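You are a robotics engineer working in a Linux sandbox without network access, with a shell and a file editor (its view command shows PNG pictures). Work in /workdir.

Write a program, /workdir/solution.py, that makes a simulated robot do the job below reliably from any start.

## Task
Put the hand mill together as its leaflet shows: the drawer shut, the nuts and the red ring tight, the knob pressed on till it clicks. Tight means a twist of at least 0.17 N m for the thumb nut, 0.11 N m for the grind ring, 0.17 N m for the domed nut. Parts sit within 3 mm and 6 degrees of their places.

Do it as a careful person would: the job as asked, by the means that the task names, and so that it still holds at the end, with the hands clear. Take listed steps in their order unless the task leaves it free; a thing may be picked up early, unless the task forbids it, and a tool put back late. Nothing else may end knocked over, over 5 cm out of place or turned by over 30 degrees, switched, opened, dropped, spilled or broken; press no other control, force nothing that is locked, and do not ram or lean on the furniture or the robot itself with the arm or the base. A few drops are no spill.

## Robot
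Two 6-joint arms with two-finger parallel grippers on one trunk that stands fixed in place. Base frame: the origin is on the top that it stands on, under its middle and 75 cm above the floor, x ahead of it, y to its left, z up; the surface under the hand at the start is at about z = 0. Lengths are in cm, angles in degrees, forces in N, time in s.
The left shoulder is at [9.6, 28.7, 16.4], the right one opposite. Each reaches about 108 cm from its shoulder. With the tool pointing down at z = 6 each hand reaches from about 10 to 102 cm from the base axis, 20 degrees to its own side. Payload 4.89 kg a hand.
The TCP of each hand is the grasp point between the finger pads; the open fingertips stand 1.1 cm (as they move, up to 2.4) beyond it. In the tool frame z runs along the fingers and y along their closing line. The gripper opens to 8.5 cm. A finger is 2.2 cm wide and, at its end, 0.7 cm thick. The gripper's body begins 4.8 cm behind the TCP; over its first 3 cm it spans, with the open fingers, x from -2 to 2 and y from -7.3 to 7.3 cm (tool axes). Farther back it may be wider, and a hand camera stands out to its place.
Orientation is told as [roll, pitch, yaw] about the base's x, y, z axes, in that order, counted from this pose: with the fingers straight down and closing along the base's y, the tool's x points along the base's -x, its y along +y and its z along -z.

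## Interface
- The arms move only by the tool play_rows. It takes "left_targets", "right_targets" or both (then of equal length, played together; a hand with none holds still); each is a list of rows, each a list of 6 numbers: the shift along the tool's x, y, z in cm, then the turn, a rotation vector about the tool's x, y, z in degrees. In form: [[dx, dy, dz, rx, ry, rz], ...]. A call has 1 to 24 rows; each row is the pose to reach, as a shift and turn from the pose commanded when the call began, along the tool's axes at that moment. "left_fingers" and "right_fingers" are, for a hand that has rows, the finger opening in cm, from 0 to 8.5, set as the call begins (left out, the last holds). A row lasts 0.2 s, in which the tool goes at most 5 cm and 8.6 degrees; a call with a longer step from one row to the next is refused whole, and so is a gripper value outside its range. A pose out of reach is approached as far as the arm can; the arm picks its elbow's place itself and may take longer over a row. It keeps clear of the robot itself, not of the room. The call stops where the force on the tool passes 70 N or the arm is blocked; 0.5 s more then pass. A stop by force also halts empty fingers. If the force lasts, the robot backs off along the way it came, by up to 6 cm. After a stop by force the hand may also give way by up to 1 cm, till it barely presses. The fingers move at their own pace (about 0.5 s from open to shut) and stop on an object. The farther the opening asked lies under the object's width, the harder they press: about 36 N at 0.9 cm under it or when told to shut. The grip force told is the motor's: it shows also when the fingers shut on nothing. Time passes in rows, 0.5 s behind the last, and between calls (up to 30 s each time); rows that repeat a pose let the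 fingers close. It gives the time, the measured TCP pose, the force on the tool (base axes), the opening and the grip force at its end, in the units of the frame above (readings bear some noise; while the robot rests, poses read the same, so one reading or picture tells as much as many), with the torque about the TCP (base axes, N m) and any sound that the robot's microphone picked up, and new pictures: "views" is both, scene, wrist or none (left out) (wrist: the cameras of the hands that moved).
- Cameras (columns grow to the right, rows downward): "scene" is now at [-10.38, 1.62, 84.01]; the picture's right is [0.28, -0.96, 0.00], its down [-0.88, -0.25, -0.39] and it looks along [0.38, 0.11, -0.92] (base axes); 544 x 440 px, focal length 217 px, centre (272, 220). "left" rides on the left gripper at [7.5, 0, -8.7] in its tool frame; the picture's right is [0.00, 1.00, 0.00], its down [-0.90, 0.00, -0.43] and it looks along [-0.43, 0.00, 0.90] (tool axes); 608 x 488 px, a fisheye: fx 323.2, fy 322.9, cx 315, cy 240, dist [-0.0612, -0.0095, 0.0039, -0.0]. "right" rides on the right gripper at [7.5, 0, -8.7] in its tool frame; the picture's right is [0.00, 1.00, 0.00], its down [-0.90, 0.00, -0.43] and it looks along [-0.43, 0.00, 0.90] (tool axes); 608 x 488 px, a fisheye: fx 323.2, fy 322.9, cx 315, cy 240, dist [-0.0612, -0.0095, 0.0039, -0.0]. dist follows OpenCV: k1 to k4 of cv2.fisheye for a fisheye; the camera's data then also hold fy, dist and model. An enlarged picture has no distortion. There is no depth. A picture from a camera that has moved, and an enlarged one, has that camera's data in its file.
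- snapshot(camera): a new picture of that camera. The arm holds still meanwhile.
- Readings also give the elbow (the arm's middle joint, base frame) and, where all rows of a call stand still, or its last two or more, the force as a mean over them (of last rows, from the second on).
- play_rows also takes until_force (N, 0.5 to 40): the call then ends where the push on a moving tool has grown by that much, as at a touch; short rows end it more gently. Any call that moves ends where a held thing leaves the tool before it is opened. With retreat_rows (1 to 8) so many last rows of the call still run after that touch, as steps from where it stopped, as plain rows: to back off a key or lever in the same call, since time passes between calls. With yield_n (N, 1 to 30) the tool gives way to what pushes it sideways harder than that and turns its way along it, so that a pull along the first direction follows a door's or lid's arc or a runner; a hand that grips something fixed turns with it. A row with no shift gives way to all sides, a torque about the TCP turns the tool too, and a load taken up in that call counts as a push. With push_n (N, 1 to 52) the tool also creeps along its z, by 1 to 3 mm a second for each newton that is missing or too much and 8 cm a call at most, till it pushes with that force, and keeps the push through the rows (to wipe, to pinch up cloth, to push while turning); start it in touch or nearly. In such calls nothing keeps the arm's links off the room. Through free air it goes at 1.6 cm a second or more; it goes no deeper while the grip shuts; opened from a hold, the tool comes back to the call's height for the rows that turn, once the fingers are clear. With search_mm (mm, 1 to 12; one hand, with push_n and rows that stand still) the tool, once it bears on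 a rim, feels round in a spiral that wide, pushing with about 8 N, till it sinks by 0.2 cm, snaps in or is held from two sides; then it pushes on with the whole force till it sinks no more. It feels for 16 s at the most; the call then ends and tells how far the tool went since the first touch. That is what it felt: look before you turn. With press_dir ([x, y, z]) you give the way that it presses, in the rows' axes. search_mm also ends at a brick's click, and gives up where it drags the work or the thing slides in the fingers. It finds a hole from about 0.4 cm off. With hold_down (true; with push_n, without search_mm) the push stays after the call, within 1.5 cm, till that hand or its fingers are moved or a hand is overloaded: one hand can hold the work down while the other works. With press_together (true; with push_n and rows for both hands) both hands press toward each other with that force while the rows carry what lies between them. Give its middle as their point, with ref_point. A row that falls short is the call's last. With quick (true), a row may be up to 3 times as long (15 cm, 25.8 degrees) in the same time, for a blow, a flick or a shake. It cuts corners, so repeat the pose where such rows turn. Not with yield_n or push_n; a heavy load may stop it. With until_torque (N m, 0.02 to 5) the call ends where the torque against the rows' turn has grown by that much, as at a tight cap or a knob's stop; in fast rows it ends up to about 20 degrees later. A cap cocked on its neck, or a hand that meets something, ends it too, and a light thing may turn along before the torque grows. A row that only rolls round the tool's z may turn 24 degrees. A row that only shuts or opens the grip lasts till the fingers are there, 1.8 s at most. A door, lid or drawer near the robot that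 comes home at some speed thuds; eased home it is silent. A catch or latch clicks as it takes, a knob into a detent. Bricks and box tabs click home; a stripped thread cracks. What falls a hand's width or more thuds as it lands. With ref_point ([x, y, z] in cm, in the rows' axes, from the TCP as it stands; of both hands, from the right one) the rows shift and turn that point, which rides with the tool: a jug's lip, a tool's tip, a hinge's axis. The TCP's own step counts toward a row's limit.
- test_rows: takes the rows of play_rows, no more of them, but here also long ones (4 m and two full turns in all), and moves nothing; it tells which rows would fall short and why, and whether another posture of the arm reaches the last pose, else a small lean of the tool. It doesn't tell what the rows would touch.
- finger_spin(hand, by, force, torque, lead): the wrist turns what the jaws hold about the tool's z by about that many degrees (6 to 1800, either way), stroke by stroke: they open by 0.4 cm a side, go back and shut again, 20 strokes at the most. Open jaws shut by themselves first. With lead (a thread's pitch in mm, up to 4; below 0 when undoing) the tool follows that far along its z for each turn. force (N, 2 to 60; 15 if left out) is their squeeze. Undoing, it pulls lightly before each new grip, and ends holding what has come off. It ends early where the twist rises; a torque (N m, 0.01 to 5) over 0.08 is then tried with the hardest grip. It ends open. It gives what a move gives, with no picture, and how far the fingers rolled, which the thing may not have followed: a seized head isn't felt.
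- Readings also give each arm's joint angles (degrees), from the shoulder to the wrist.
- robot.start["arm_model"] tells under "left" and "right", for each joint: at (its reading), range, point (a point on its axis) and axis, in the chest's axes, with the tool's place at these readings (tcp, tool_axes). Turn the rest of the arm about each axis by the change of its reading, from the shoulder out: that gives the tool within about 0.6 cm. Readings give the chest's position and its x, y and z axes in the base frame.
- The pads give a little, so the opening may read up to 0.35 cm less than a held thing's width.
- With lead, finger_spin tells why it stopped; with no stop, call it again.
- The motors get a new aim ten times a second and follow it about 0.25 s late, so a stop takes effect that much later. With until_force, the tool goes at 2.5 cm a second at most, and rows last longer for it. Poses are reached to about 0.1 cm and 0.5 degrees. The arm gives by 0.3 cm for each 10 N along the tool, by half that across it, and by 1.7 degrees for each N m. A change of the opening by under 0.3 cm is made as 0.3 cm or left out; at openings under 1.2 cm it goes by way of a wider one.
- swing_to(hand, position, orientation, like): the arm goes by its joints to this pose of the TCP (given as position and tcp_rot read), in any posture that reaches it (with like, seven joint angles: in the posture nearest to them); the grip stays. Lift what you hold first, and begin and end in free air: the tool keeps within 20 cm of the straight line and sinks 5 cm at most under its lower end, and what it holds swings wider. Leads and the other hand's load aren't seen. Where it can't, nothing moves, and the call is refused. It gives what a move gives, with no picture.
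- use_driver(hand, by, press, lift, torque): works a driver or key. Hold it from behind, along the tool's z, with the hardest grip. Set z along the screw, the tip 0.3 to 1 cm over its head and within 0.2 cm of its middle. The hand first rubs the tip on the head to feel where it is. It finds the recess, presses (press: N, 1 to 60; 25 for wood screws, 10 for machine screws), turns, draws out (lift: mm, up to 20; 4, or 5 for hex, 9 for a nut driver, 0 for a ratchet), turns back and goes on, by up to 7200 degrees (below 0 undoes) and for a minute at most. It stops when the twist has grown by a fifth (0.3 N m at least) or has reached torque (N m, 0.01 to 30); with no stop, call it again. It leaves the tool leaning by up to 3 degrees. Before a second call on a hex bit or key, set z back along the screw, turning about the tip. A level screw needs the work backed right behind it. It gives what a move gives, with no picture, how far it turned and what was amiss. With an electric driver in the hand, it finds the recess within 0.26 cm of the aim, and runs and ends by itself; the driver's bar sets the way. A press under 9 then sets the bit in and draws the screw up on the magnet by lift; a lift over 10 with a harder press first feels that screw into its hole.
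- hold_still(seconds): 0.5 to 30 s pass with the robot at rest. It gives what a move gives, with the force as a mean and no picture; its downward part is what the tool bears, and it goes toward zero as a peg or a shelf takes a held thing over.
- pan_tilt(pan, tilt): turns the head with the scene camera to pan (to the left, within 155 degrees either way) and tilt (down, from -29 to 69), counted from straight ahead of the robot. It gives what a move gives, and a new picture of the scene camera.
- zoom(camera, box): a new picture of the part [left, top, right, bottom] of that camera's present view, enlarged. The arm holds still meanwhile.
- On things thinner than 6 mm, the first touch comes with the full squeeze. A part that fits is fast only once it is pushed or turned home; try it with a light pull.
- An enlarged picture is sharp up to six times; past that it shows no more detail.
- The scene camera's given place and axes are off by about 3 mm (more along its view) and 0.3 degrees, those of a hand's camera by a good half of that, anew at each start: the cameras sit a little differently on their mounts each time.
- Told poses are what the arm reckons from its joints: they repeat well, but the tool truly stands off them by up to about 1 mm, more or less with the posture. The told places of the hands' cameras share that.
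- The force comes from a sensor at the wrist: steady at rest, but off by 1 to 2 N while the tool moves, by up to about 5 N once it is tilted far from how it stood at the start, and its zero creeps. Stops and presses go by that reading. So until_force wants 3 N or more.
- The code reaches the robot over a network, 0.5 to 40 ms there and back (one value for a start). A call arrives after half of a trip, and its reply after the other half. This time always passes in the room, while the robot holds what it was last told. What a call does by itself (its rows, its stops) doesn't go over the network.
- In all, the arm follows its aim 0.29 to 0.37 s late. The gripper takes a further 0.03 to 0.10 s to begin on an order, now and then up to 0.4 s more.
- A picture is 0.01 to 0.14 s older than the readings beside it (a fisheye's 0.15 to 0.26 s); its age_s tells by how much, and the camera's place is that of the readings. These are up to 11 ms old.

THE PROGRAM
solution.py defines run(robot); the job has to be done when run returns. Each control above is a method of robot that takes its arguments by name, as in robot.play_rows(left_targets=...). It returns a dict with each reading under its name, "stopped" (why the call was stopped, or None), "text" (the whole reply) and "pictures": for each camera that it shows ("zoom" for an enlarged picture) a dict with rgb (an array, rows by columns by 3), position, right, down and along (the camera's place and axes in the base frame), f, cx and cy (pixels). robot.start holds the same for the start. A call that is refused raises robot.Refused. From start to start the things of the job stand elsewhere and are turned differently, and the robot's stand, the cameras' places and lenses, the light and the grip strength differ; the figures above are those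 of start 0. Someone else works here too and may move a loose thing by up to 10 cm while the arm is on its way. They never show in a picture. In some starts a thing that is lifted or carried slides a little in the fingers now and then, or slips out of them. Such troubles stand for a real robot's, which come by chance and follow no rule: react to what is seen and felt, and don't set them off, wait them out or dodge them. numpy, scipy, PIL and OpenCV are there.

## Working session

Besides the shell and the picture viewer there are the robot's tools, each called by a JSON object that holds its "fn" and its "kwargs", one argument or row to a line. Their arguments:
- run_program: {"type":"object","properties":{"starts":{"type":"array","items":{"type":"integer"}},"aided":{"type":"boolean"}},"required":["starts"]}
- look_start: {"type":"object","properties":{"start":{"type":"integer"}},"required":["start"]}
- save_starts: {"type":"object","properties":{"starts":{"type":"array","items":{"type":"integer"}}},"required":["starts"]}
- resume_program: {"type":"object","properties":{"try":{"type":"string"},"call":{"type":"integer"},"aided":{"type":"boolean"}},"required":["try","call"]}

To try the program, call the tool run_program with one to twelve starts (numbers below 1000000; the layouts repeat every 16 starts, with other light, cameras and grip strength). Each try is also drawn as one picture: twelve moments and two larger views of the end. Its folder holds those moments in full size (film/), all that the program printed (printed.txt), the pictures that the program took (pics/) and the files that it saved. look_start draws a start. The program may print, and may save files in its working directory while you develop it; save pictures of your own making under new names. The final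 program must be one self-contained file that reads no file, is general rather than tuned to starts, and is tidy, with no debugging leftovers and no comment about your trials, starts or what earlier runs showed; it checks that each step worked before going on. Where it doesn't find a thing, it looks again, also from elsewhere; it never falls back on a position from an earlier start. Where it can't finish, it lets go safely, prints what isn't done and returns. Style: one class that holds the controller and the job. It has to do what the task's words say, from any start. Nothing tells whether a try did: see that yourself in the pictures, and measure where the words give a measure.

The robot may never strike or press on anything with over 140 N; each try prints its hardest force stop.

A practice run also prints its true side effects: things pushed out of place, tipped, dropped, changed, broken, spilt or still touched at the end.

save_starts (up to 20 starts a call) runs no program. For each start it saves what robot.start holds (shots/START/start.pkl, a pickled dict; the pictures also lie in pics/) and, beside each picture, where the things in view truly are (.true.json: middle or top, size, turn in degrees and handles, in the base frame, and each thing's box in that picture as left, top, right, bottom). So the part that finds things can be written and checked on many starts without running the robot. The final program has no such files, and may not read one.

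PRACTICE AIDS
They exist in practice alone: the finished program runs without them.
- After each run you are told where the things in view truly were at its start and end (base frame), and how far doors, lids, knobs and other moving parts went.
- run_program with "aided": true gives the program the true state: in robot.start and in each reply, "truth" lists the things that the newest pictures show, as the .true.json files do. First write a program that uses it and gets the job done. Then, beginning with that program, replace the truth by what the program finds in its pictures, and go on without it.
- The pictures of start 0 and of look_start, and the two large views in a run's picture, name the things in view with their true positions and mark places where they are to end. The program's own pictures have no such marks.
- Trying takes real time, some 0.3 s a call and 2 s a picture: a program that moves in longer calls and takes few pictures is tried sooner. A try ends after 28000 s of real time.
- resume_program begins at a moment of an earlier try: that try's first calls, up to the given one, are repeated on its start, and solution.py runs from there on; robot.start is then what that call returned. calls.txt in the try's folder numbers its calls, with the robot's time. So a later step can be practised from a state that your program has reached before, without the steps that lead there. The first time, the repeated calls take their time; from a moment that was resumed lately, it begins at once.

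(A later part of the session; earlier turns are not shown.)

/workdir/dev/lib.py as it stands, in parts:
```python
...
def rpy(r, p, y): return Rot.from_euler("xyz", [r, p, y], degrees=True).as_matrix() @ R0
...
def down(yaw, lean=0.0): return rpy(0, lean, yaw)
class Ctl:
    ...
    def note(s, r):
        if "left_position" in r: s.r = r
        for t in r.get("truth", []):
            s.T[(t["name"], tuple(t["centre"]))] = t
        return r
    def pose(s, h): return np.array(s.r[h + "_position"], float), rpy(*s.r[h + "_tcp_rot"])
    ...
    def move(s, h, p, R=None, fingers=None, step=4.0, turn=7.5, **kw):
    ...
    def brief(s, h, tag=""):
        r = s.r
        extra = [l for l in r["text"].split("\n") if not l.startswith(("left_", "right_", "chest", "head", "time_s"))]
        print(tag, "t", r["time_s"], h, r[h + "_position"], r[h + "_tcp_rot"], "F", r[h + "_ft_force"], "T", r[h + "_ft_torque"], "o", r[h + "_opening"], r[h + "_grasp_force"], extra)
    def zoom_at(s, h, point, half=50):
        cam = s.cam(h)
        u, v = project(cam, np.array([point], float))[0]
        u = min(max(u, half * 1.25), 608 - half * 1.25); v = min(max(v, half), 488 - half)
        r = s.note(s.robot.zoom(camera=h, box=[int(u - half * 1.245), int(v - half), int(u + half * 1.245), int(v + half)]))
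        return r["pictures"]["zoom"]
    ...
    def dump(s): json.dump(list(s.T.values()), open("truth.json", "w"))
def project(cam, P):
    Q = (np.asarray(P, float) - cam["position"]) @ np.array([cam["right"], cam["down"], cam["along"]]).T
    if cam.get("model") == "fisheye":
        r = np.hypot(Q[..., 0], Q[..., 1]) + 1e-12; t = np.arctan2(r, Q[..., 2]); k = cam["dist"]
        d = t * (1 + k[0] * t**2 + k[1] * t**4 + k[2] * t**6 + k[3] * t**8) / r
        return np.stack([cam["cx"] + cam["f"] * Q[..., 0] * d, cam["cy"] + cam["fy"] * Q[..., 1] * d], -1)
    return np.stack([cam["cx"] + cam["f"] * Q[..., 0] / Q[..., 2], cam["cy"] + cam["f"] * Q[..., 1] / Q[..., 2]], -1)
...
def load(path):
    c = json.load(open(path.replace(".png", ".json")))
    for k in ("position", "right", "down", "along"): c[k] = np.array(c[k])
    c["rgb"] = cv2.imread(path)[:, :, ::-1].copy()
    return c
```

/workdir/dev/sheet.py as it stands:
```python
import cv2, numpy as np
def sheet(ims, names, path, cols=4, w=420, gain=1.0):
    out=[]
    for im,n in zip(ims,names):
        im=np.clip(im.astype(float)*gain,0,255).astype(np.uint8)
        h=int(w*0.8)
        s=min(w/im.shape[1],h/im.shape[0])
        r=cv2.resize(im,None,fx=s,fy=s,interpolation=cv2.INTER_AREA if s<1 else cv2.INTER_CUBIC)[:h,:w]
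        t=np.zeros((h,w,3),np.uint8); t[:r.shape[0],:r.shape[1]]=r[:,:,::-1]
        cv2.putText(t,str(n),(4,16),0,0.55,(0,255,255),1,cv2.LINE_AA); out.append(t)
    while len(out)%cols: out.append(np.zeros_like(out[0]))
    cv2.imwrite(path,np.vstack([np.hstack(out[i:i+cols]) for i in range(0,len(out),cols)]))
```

View /workdir/pics/a.png

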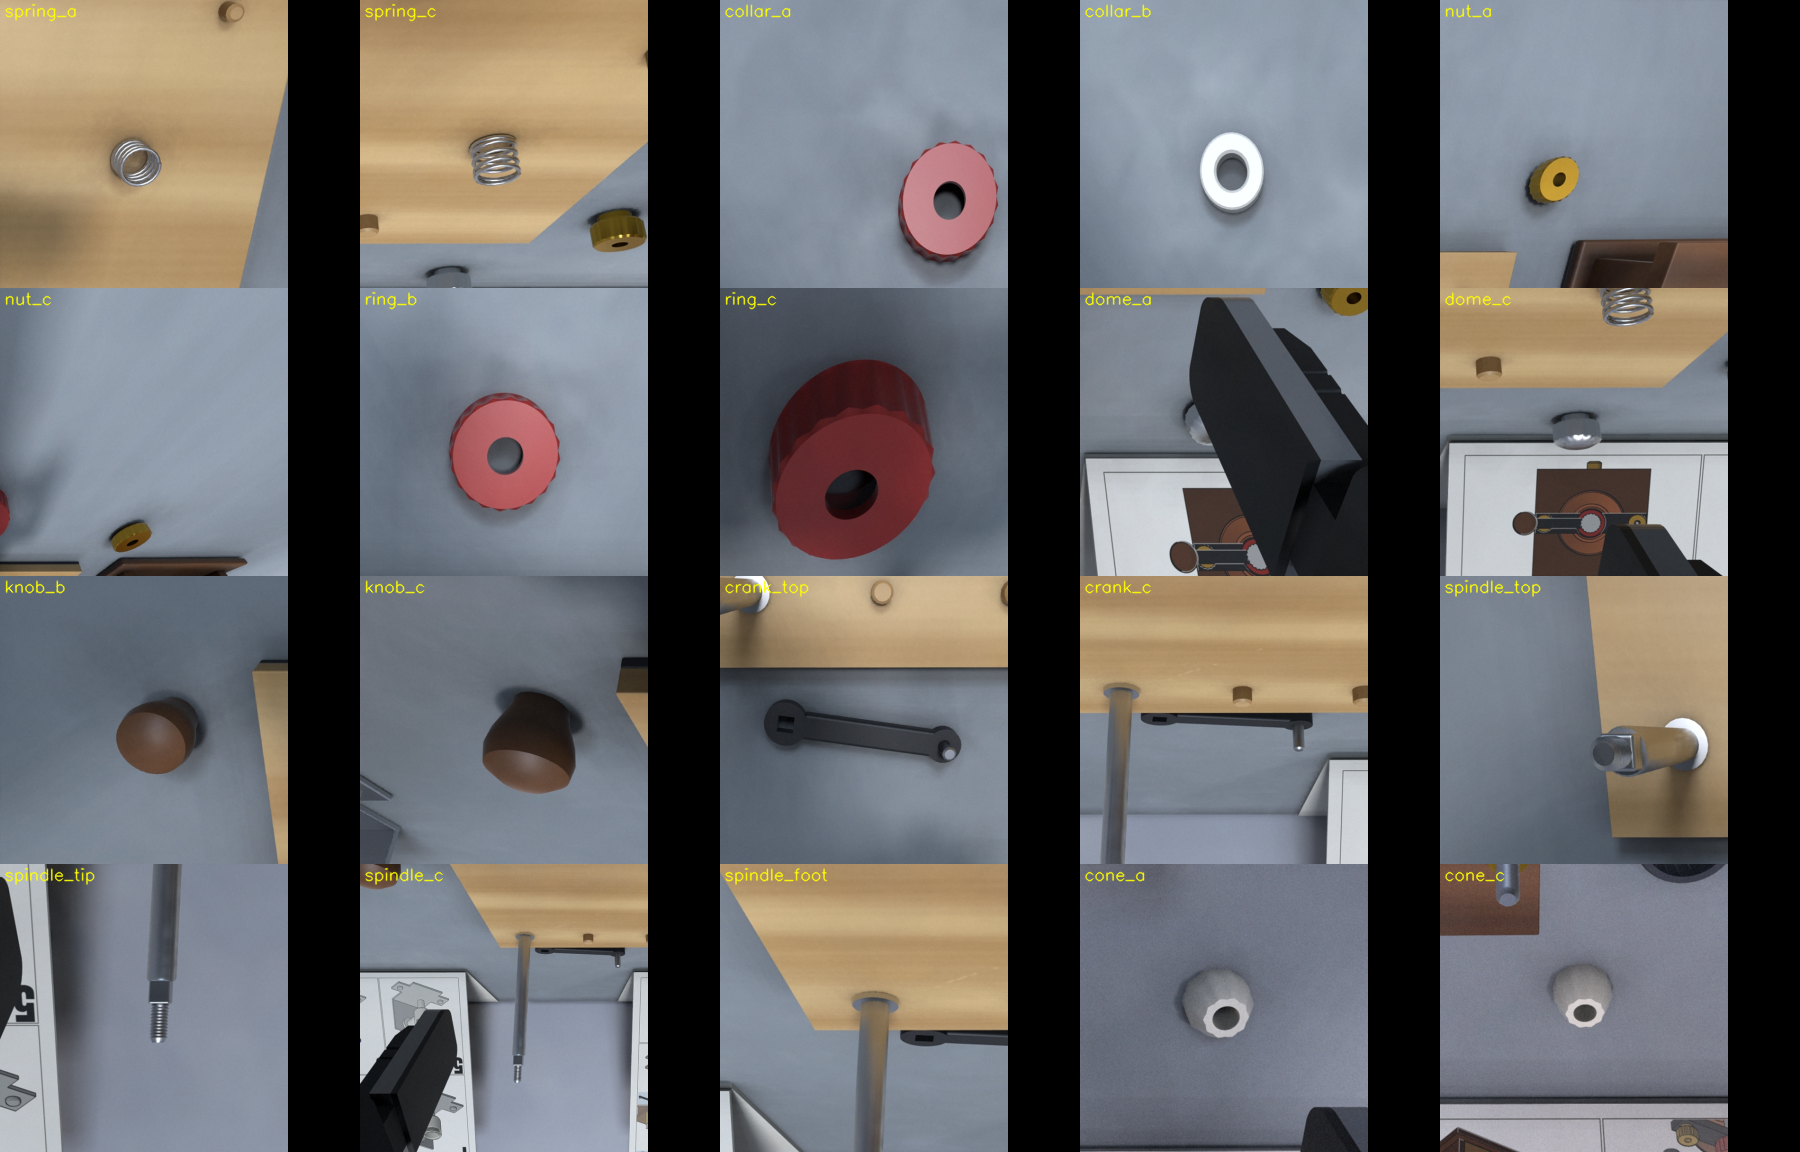

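View /workdir/pics/b.png

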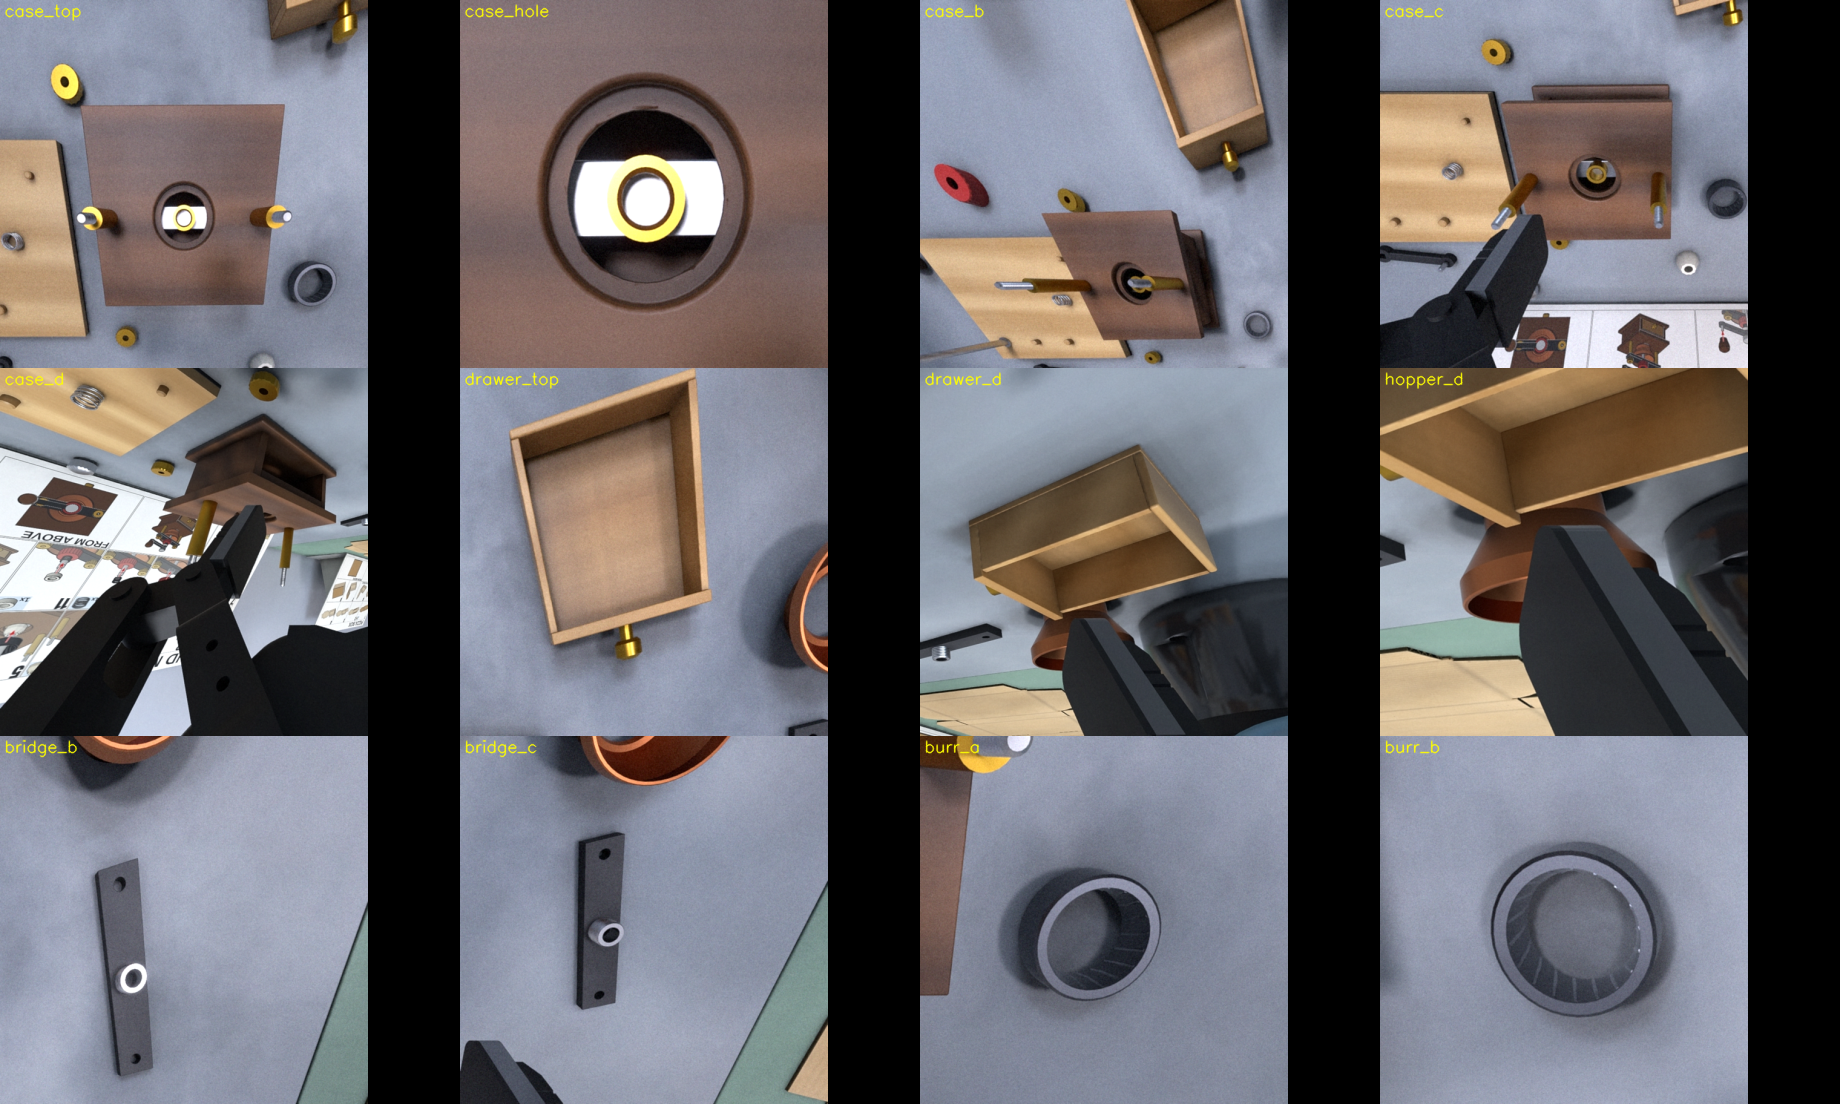

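```bash
cd /workdir
python3 - <<'EOF'
import pickle,numpy as np,sys
sys.path.insert(0,'dev')
from lib import *
for s in range(0,16,2):
    d=pickle.load(open(f'shots/{s}/start.pkl','rb'))
    P=d['pictures']; c=P['left']; R=rpy(*d['left_tcp_rot'])
    print(s,P['scene']['f'],P['scene']['position'],d['head pan, tilt'],c['f'],c['cx'],c['cy'],(R.T@(c['position']-d['left_position'])).round(2),(R.T@c['along']).round(3),d['left_position'],d['right_position'])
EOF
cat > solution.py <<'EOF'
import sys; sys.path.insert(0, "/workdir/dev")
from lib import *
import pickle
def tip(w): return 1.1 + np.sqrt(5.714**2 - (w/2 - .49)**2) - 4.3045
# name: x, y, grasp tip z, width, yaw
P = dict(nut=[22.7,.6,.6,2.2,0], ring=[21.1,-12.1,.4,3.4,0], collar=[12.6,-14.9,.2,2.2,60], knob=[28.8,-26.1,1.5,2.8,90], dome=[51.6,-1.8,.6,2.4,0], spring=[33.9,-5.8,1.7,1.5,90], cone=[47.2,18.5,.3,2.8,0], burr=[37.9,22.3,.8,4.2,90], spindle=[40.3,-19.5,9,1,0], crank=[46.4,-14.7,.1,1.2,82], bridge=[30.9,36.1,.1,2.4,14])
def run(robot):
    c = Ctl(robot); out = {}
    for h in ("left","right"):
        p,R = c.pose(h); c.move(h, [p[0],p[1],40], R)
    c.move("right", [40, -15, 40], down(0))
    c.move("right", [20, -6, 20], down(90))
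    for w in (8.5, 6, 4, 2, 0):
        c.move("right", [20, -6, tip(w) + .6], down(90), fingers=w)
        robot.hold_still(seconds=0.5)
        c.move("right", [20, -6, tip(w) - .4], down(90), step=.05, until_force=3); c.brief("right", f"touch {w} {tip(w):.2f}")
        c.move("right", [20, -6, 4], down(90))
    c.move("right", [20, -6, 25], down(0))
    c.move("left", [40, 30, 45], down(0))
    c.move("left", [32, 12, 42], down(-90, -20))
    for n, (x, y, z, w, yaw) in P.items():
        if n in ("cone",): c.move("left", [45, 45, 55], down(-45, 0))
        c.move("right", [x, y, 22], down(yaw), fingers=w + 1.5)
        c.move("right", [x, y, z + tip(w) + 3], down(yaw))
        c.move("right", [x, y, z + tip(w)], down(yaw), step=1, until_force=8)
        c.note(robot.play_rows(right_targets=[[0]*6]*3, right_fingers=max(w - (.3 if n == "spring" else 1), 0))); c.brief("right", n)
        c.move("right", [x, y, z + tip(w) + 3], down(yaw), step=1)
        c.move("right", [x, y, 30 if n == "spindle" else 22], down(yaw))
        c.move("right", [32, -12, 30], down(90))
        c.move("left", [32, 7, 39], down(-90, -20))
        for tag, lean in (("side", -45), ("under", -100)):
            R = down(90, lean); at = np.array([32, -5, 30.]); L = 9 if n == "spindle" else 1.6
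            c.move("right", at - R[:, 2] * (tip(w) + (z - .8 if n != "spindle" else 7.5) * 1), R)
            robot.hold_still(seconds=0.5)
            pic = c.zoom_at("left", at, 90 if n in ("crank", "bridge") else 45); pic["tool"] = c.pose("right"); out[n + "_" + tag] = pic
        c.move("right", [32, -12, 30], down(90))
        if n in ("cone", "burr", "bridge"): c.move("left", [45, 45, 55], down(-45, 0))
        c.move("right", [x, y, 30 if n == "spindle" else 22], down(yaw))
        c.move("right", [x, y, z + tip(w) + 2], down(yaw))
        c.move("right", [x, y, z + tip(w)], down(yaw), step=.5, until_force=6)
        c.note(robot.play_rows(right_targets=[[0]*6]*3, right_fingers=w + 1.5))
        c.move("right", [x, y, 22], down(yaw))
        if n in ("dome",): pass
        if n == "spring": c.move("left", [45, 45, 55], down(-45, 0))
        if n == "crank": c.move("left", [45, 45, 55], down(-45, 0))
        pickle.dump(out, open("out.pkl", "wb"))
EOF
```

```text
0 216.9 [-10.38   1.62  84.01] [16.1, 66.8] 323.2 315.0 240.0 [ 7.54  0.01 -8.71] [-0.43   0.     0.903] [58.44, 42.28, 30.48] [65.36, -28.14, 30.51]
2 230.2 [-9.79  1.5  84.49] [13.7, 62.3] 323.2 315.0 240.0 [ 7.55  0.01 -8.69] [-0.432  0.001  0.902] [48.01, 49.08, 34.58] [56.1, 1.4, 31.56]
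4 207.3 [-9.53  1.3  84.69] [11.3, 60.6] 323.2 315.0 240.0 [ 7.52  0.06 -8.71] [-0.431  0.001  0.902] [58.12, 40.05, 33.22] [47.37, -3.21, 28.81]
6 216.3 [-9.78  1.63 84.53] [14.7, 62.0] 323.2 315.0 240.0 [ 7.49  0.   -8.72] [-0.431  0.     0.902] [51.91, 46.01, 29.03] [46.73, -8.5, 36.62]
8 233.9 [-9.71  0.83 84.2 ] [7.6, 63.4] 323.2 315.0 240.0 [ 7.53 -0.02 -8.68] [-0.429  0.001  0.903] [51.4, 37.8, 27.59] [38.84, -0.12, 36.69]
10 235.0 [-9.77  0.78 84.39] [7.1, 63.2] 323.2 315.0 240.0 [ 7.56  0.01 -8.71] [-0.429  0.     0.903] [62.45, 44.4, 27.23] [56.13, -1.48, 31.82]
12 278.8 [-10.36   3.56  84.76] [32.2, 60.0] 323.2 315.0 240.0 [ 7.52 -0.01 -8.71] [-0.429 -0.002  0.903] [65.34, 28.19, 27.15] [38.84, 0.22, 37.77]
14 266.8 [-9.13  1.82 85.24] [14.8, 56.0] 323.2 315.0 240.0 [ 7.49  0.01 -8.71] [-0.43  -0.     0.903] [50.71, 52.17, 38.02] [55.81, -6.62, 35.21]
```

{"fn": "run_program", "kwargs": {
  "starts": [0]
}}

```text
start 0: the program ran to its end; ended at 428 s after 253 calls; force stops 0; side effects: none; picture: runs/006_start0/film.png
truly, at the start (base frame, cm): mill case middle [32.0, 9.6, 6.9], turned -90.0 degrees; grounds drawer middle [14.9, 19.7, 1.9], turned 104.0 degrees; mill spindle middle [40.3, -19.5, 6.8], turned -90.0 degrees; cone burr middle [47.2, 18.5, 0.9], turned -140.0 degrees; ring burr middle [37.9, 22.3, 0.9], turned 6.0 degrees; bean hopper middle [17.6, 33.6, 2.1], turned 178.0 degrees; bearing bridge middle [30.9, 36.1, 0.9], turned 14.0 degrees; mill spring middle [33.9, -5.8, 2.0], turned 103.0 degrees; mill crank middle [46.4, -14.7, 1.1], turned 82.0 degrees; thumb nut middle [43.5, 3.4, 0.7], turned 156.0 degrees; grind ring middle [21.1, -12.1, 0.7], turned -67.0 degrees; domed nut middle [51.6, -1.8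, 0.9], turned 15.0 degrees; crank knob middle [28.8, -26.1, 1.5], turned 108.0 degrees; dispenser tap leaflet middle [64.2, -50.0, 13.3], turned -90.0 degrees; hand mill leaflet middle [64.2, 13.0, 13.3], turned -90.0 degrees; pizza box lid flap middle [38.5, 58.5, 0.2], turned to 0.0 degrees (shut 90.0, open 0.0)
truly, at the end (base frame, cm): mill case middle [32.0, 9.6, 6.9], turned -90.0 degrees; grounds drawer middle [14.9, 19.7, 1.9], turned 104.0 degrees; mill spindle middle [40.3, -19.5, 6.8], turned -90.0 degrees; cone burr middle [47.2, 18.5, 0.9], turned -141.0 degrees; ring burr middle [37.9, 22.3, 0.9], turned 6.0 degrees; bean hopper middle [17.6, 33.6, 2.1], turned 178.0 degrees; bearing bridge middle [30.9, 36.1, 0.9], turned 14.0 degrees; mill spring middle [33.9, -5.9, 2.0], turned 103.0 degrees; spring collar middle [12.7, -14.9, 0.4], turned -154.0 degrees; mill crank middle [46.4, -14.7, 1.1], turned 82.0 degrees; thumb nut middle [43.5, 3.4, 0.7], turned 156.0 degrees; thumb nut middle [22.6, 0.5, 0.7], turned 12.0 degrees; grind ring middle [21.1, -12.2, 0.7], turned -67.0 degrees; domed nut middle [51.6, -1.9, 0.9], turned 14.0 degrees; crank knob middle [28.8, -26.2, 1.5], turned 107.0 degrees; pizza box lid flap middle [38.5, 58.5, 0.2], turned to 0.0 degrees (shut 90.0, open 0.0)
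truly, parts that move: pizza box lid flap turns from 90 (shut) to 0 (open) degrees: 0 at the start, 0 to 0 on the way, 0 at the end; pizza box right lid wing turns from 90 (shut) to 0 (open) degrees: 0 at the start, 0 to 0 on the way, 0 at the end
got
touch 0 2.49 t 40.2 right [20.01, -5.97, 2.45] [-0.1, -0.1, 90.1] F [1.3, -0.5, 1.6] T [0.05, 0.22, 0.01] o 0.0 27.1 ["right joints allow a turn about the tool's z of: [210.0, -130.0]", "stopped in row 15 (right hand): the force on the tool changed by as much as was asked; the commanded pose now lies on the row's line, as far along as the tool got"]
nut t 55.0 right [22.73, 0.65, 3.05] [0.1, -0.5, 0.4] F [0.5, -0.4, 0.5] T [0.01, 0.07, 0.0] o 2.17 30.8 ["right joints allow a turn about the tool's z of: [120.0, -220.0]"]
ring t 87.3 right [21.09, -12.14, 2.82] [0.3, 0.1, -0.1] F [0.1, 0.7, 0.8] T [-0.09, 0.0, 0.0] o 3.4 30.5 ["right joints allow a turn about the tool's z of: [130.0, -210.0]"]
STOP right stopped in row 5 (right hand): the force on the tool changed by as much as was asked; the commanded pose now lies on the row's line, as far along as the tool got
collar t 122.5 right [12.63, -14.9, 2.72] [-0.3, -0.2, 59.9] F [-0.6, -0.5, 0.1] T [0.06, -0.09, 0.01] o 2.17 31.0 ["right joints allow a turn about the tool's z of: [180.0, -160.0]"]
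knob t 152.2 right [28.85, -26.08, 3.96] [-0.2, -0.1, 90.1] F [-0.1, -0.2, 1.0] T [0.03, -0.03, 0.01] o 2.75 29.7 ["right joints allow a turn about the tool's z of: [250.0, -90.0]"]
dome t 183.0 right [51.64, -1.81, 3.07] [0.1, -0.1, 0.4] F [0.6, -1.2, -0.1] T [0.12, 0.1, 0.01] o 2.32 30.0 ["right joints allow a turn about the tool's z of: [140.0, -200.0]"]
spring t 216.6 right [33.89, -5.82, 4.23] [0.0, 0.0, 90.4] F [0.4, 0.3, 0.2] T [-0.06, 0.05, -0.01] o 1.48 20.1 ["right joints allow a turn about the tool's z of: [230.0, -120.0]"]
cone t 250.4 right [47.24, 18.5, 2.78] [0.3, 0.1, 0.0] F [-0.4, -0.8, 0.7] T [0.09, -0.06, 0.0] o 2.75 29.3 ["right joints allow a turn about the tool's z of: [130.0, -220.0]"]
burr t 289.3 right [37.89, 22.3, 3.18] [-0.3, 0.0, 90.3] F [-0.5, -0.8, 0.6] T [0.12, -0.03, 0.0] o 4.16 31.3 ["right joints allow a turn about the tool's z of: [210.0, -130.0]"]
spindle t 325.8 right [40.36, -19.51, 11.56] [-0.1, 0.1, 0.3] F [0.6, -0.1, 0.4] T [0.03, 0.1, 0.0] o 1.01 36.0 ["right joints allow a turn about the tool's z of: [160.0, -190.0]"]
crank t 360.2 right [46.33, -14.69, 2.66] [-0.1, -0.2, 81.9] F [-0.1, 0.1, 0.3] T [-0.04, 0.0, 0.0] o 1.2 33.2 ["right joints allow a turn about the tool's z of: [230.0, -110.0]"]
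bridge t 394.7 right [30.82, 36.1, 2.61] [0.1, -0.1, 14.3] F [0.1, -0.4, 0.2] T [0.05, -0.04, 0.0] o 2.39 35.0 ["right joints allow a turn about the tool's z of: [120.0, -220.0]"]
```

```bash
cd /workdir; grep touch runs/006_start0/printed.txt | cut -c1-110; cat >> dev/sheet.py <<'EOF'
def rectify(pic, origin, ex, ey, xr, yr, ppc=100, grid=0.5, gain=1.0):
    """picture resampled on the plane origin + x ex + y ey, y up, with a grid"""
    from lib import project
    xs=np.arange(xr[0],xr[1],1/ppc); ys=np.arange(yr[1],yr[0],-1/ppc)
    P=np.asarray(origin)+xs[None,:,None]*np.asarray(ex)+ys[:,None,None]*np.asarray(ey)
    uv=project(pic,P).astype(np.float32)
    im=cv2.remap(pic['rgb'],uv[...,0]-.5,uv[...,1]-.5,cv2.INTER_CUBIC)
    im=(255*np.clip(im/255.*gain,0,1)**.75).astype(np.uint8)
    o=im.copy()
    if grid:
        for x in np.arange(np.ceil(xr[0]/grid),xr[1]/grid)*grid:
            u=int(round((x-xr[0])*ppc)); cv2.line(o,(u,0),(u,len(ys)),(0,255,0) if abs(x-round(x))<1e-6 else (0,160,255),1)
        for y in np.arange(np.ceil(yr[0]/grid),yr[1]/grid)*grid:
            v=int(round((yr[1]-y)*ppc)); cv2.line(o,(0,v),(len(xs),v),(0,255,0) if abs(y-round(y))<1e-6 else (0,160,255),1)
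        im=cv2.addWeighted(im,.65,o,.35,0)
    return im
EOF
python3 - <<'EOF'
import pickle,sys; sys.path.insert(0,'dev')
from sheet import *
o=pickle.load(open('runs/006_start0/out.pkl','rb'))
ims=[];ks=[]
for n in ['nut','ring','collar','knob','dome','spring','cone','burr']:
    pic=o[n+'_side']; p,R=pic['tool']
    ims.append(rectify(pic,p+R[:,2]*2.4,R[:,1],-R[:,2],(-2.5,2.5),(-2,2),ppc=90,gain=1.2)); ks.append(n)
for n in ['nut','ring','collar','knob','dome','cone','burr']:
    pic=o[n+'_under']; p,R=pic['tool']
    d=np.array([32,-5,30.])-pic['position']; d/=np.linalg.norm(d)
    ims.append(rectify(pic,p+R[:,2]*2.8,R[:,1],np.cross(R[:,1],d)*-1,(-2.5,2.5),(-2,2),ppc=90,gain=1.2,grid=0)); ks.append(n)
pic=o['spindle_side']; p,R=pic['tool']
ims.append(rectify(pic,p+R[:,2]*10,R[:,1],-R[:,2],(-2.5,2.5),(-2,2),ppc=90,gain=1.2)); ks.append('spindle')
sheet(ims,ks,'pics/a.png',cols=4,w=450)
EOF
```

```text
touch 8.5 1.10 t 14.4 right [19.99, -5.99, 1.15] [-0.1, -0.2, 90.1] F [1.2, -0.4, 1.4] T [0.05, 0.18, 0.01] o 
touch 6 1.93 t 20.6 right [20.04, -6.02, 1.96] [0.1, 0.2, 90.1] F [0.5, 0.2, 0.5] T [-0.05, 0.07, 0.02] o 6.0 
touch 4 2.31 t 27.2 right [20.0, -5.98, 2.31] [0.1, 0.2, 90.1] F [0.0, -0.9, 1.1] T [0.13, 0.0, 0.03] o 4.01 0
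touch 2 2.49 t 34.0 right [20.01, -5.94, 2.46] [0.0, 0.0, 90.1] F [1.0, -0.9, 0.2] T [0.12, 0.14, 0.0] o 1.99 
touch 0 2.49 t 40.2 right [20.01, -5.97, 2.45] [-0.1, -0.1, 90.1] F [1.3, -0.5, 1.6] T [0.05, 0.22, 0.01] o 0.
```

View /workdir/pics/a.png

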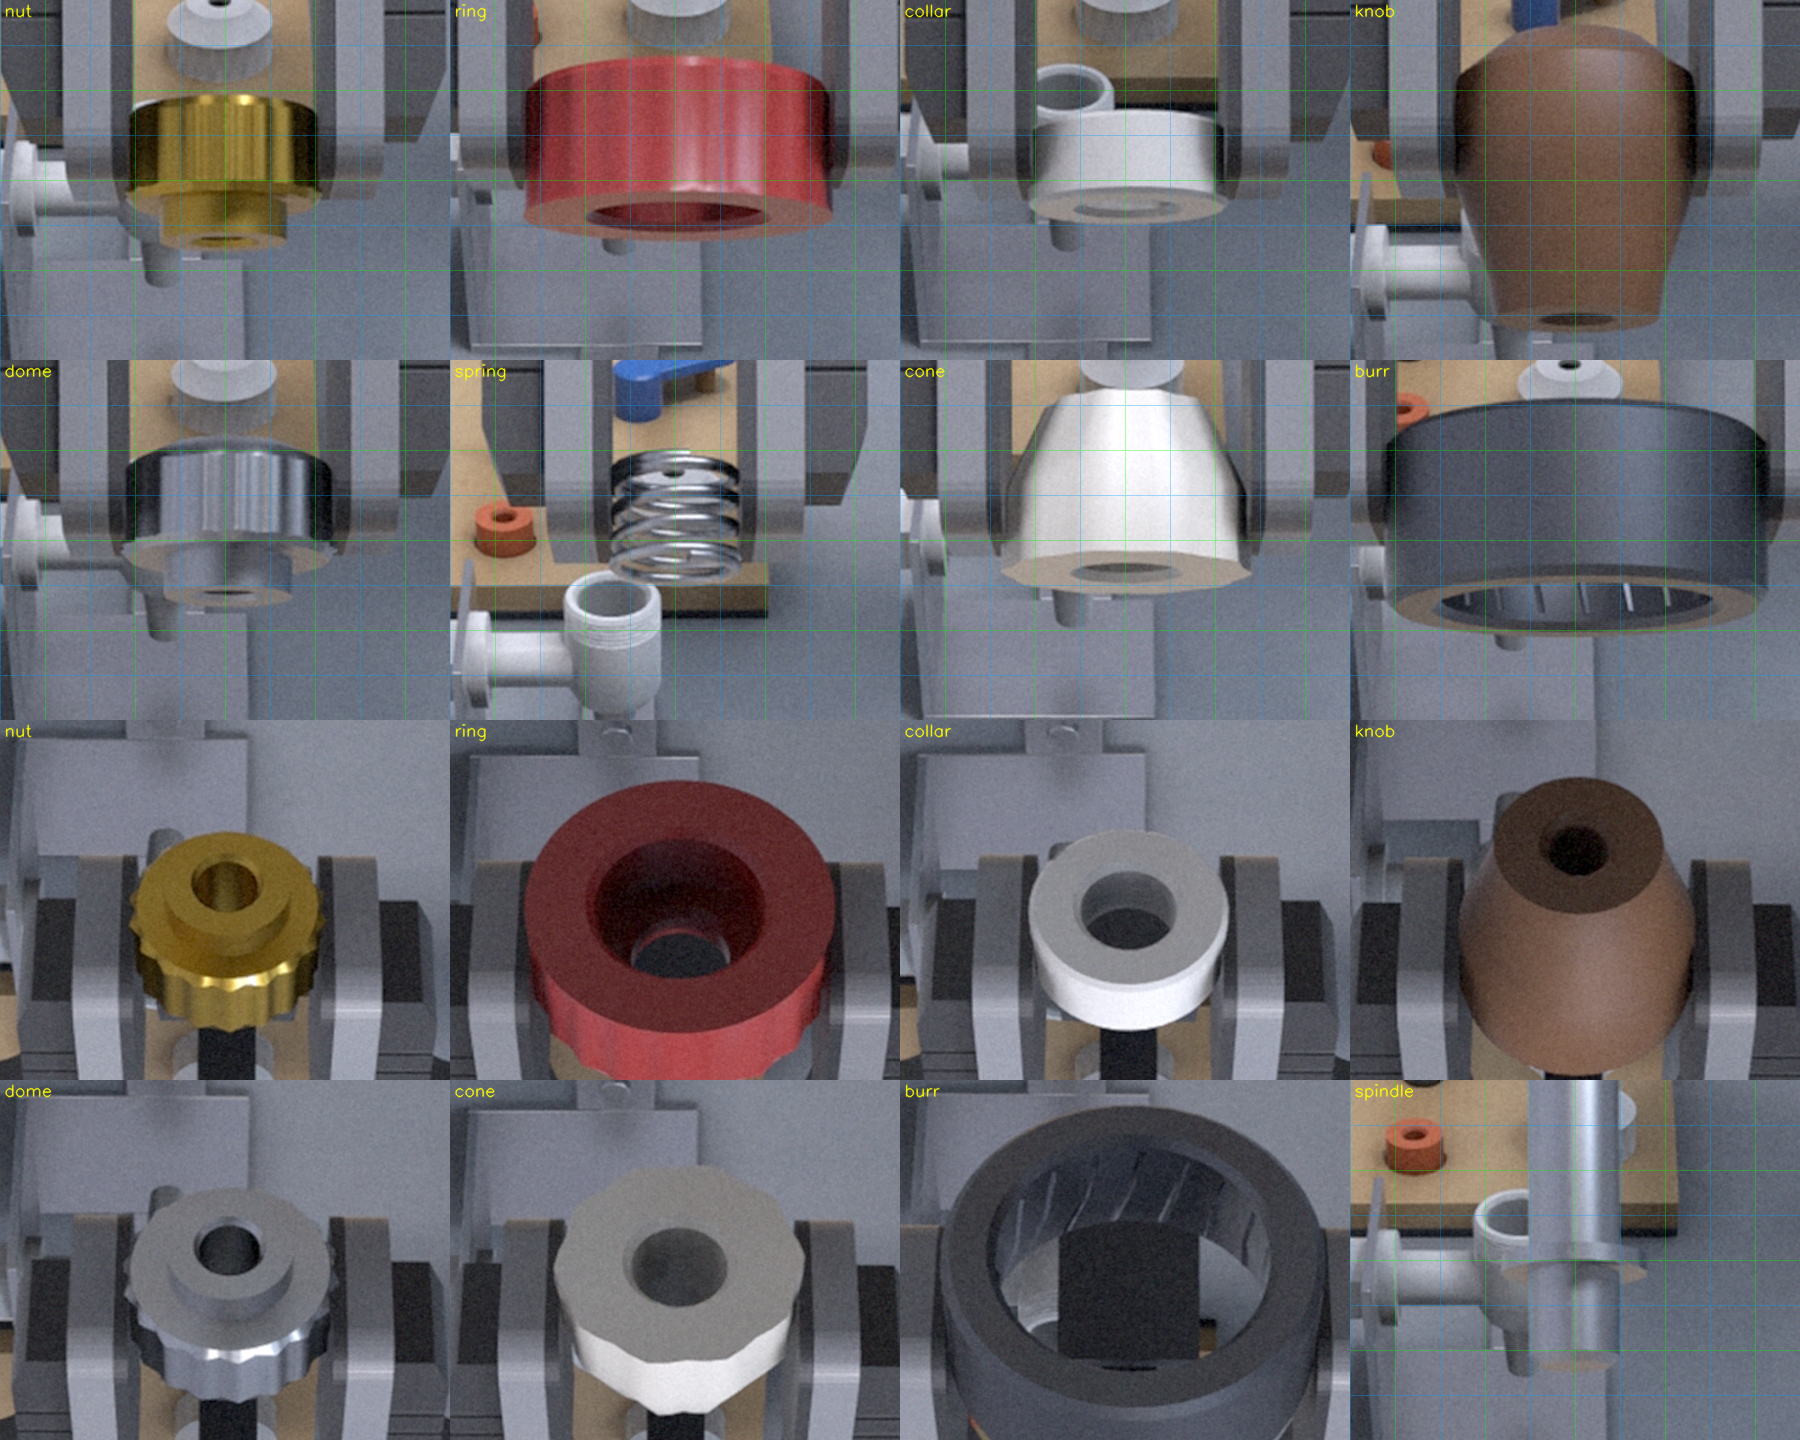

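```bash
cd /workdir
python3 - <<'EOF'
import pickle,sys; sys.path.insert(0,'dev')
from sheet import *
o=pickle.load(open('runs/005_start0/out.pkl','rb'))
o2=pickle.load(open('runs/006_start0/out.pkl','rb'))
X,Y,Z=np.eye(3)
ims=[];ks=[]
def add(k,*a,src=o,**kw):
    ims.append(rectify(src[k],*a,**kw)); ks.append(k)
add('spindle_tip',[40.3,-19.5,12],-Y,Z,(-2.5,2.5),(-2,2),ppc=120,gain=1.3)
u=np.array([np.cos(np.radians(82)),np.sin(np.radians(82)),0]); v=np.cross(Z,u)
add('crank_top',[46.4,-14.7,.6],u,v,(-5,5),(-4,4),ppc=60,gain=1.6)
add('crank_c',[46.4,-14.7,0],u,Z,(-5,5),(-4,4),ppc=60,gain=1.6)
pic=o2['bridge_under']; p,R=pic['tool']
add('bridge_under',p+R[:,2]*2.6,R[:,0],R[:,1],(-7.5,7.5),(-6,6),ppc=40,gain=2,src=o2)
pic=o2['crank_under']; p,R=pic['tool']
add('crank_under',p+R[:,2]*2.65,R[:,0],R[:,1],(-5,5),(-4,4),ppc=60,gain=2,src=o2)
u=np.array([np.cos(np.radians(14)),np.sin(np.radians(14)),0]); v=np.cross(Z,u)
add('bridge_b',[30.9,36.1,.6],u,v,(-7.5,7.5),(-6,6),ppc=40,gain=1.6)
add('case_d',[32-5,9.6,0],-Y,Z,(-7.5,7.5),(-2,10),ppc=40,gain=1.8)
add('case_c',[32,9.6,0],-Y,Z,(-7.5,7.5),(3,15),ppc=40,gain=1.6)
add('case_top',[32,9.6,7.0],-Y,X,(-7.5,7.5),(-6.8,6.8),ppc=40,gain=1.6)
sheet(ims,ks,'pics/a.png',cols=3,w=600)
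EOF
```

```text
(no output)
```

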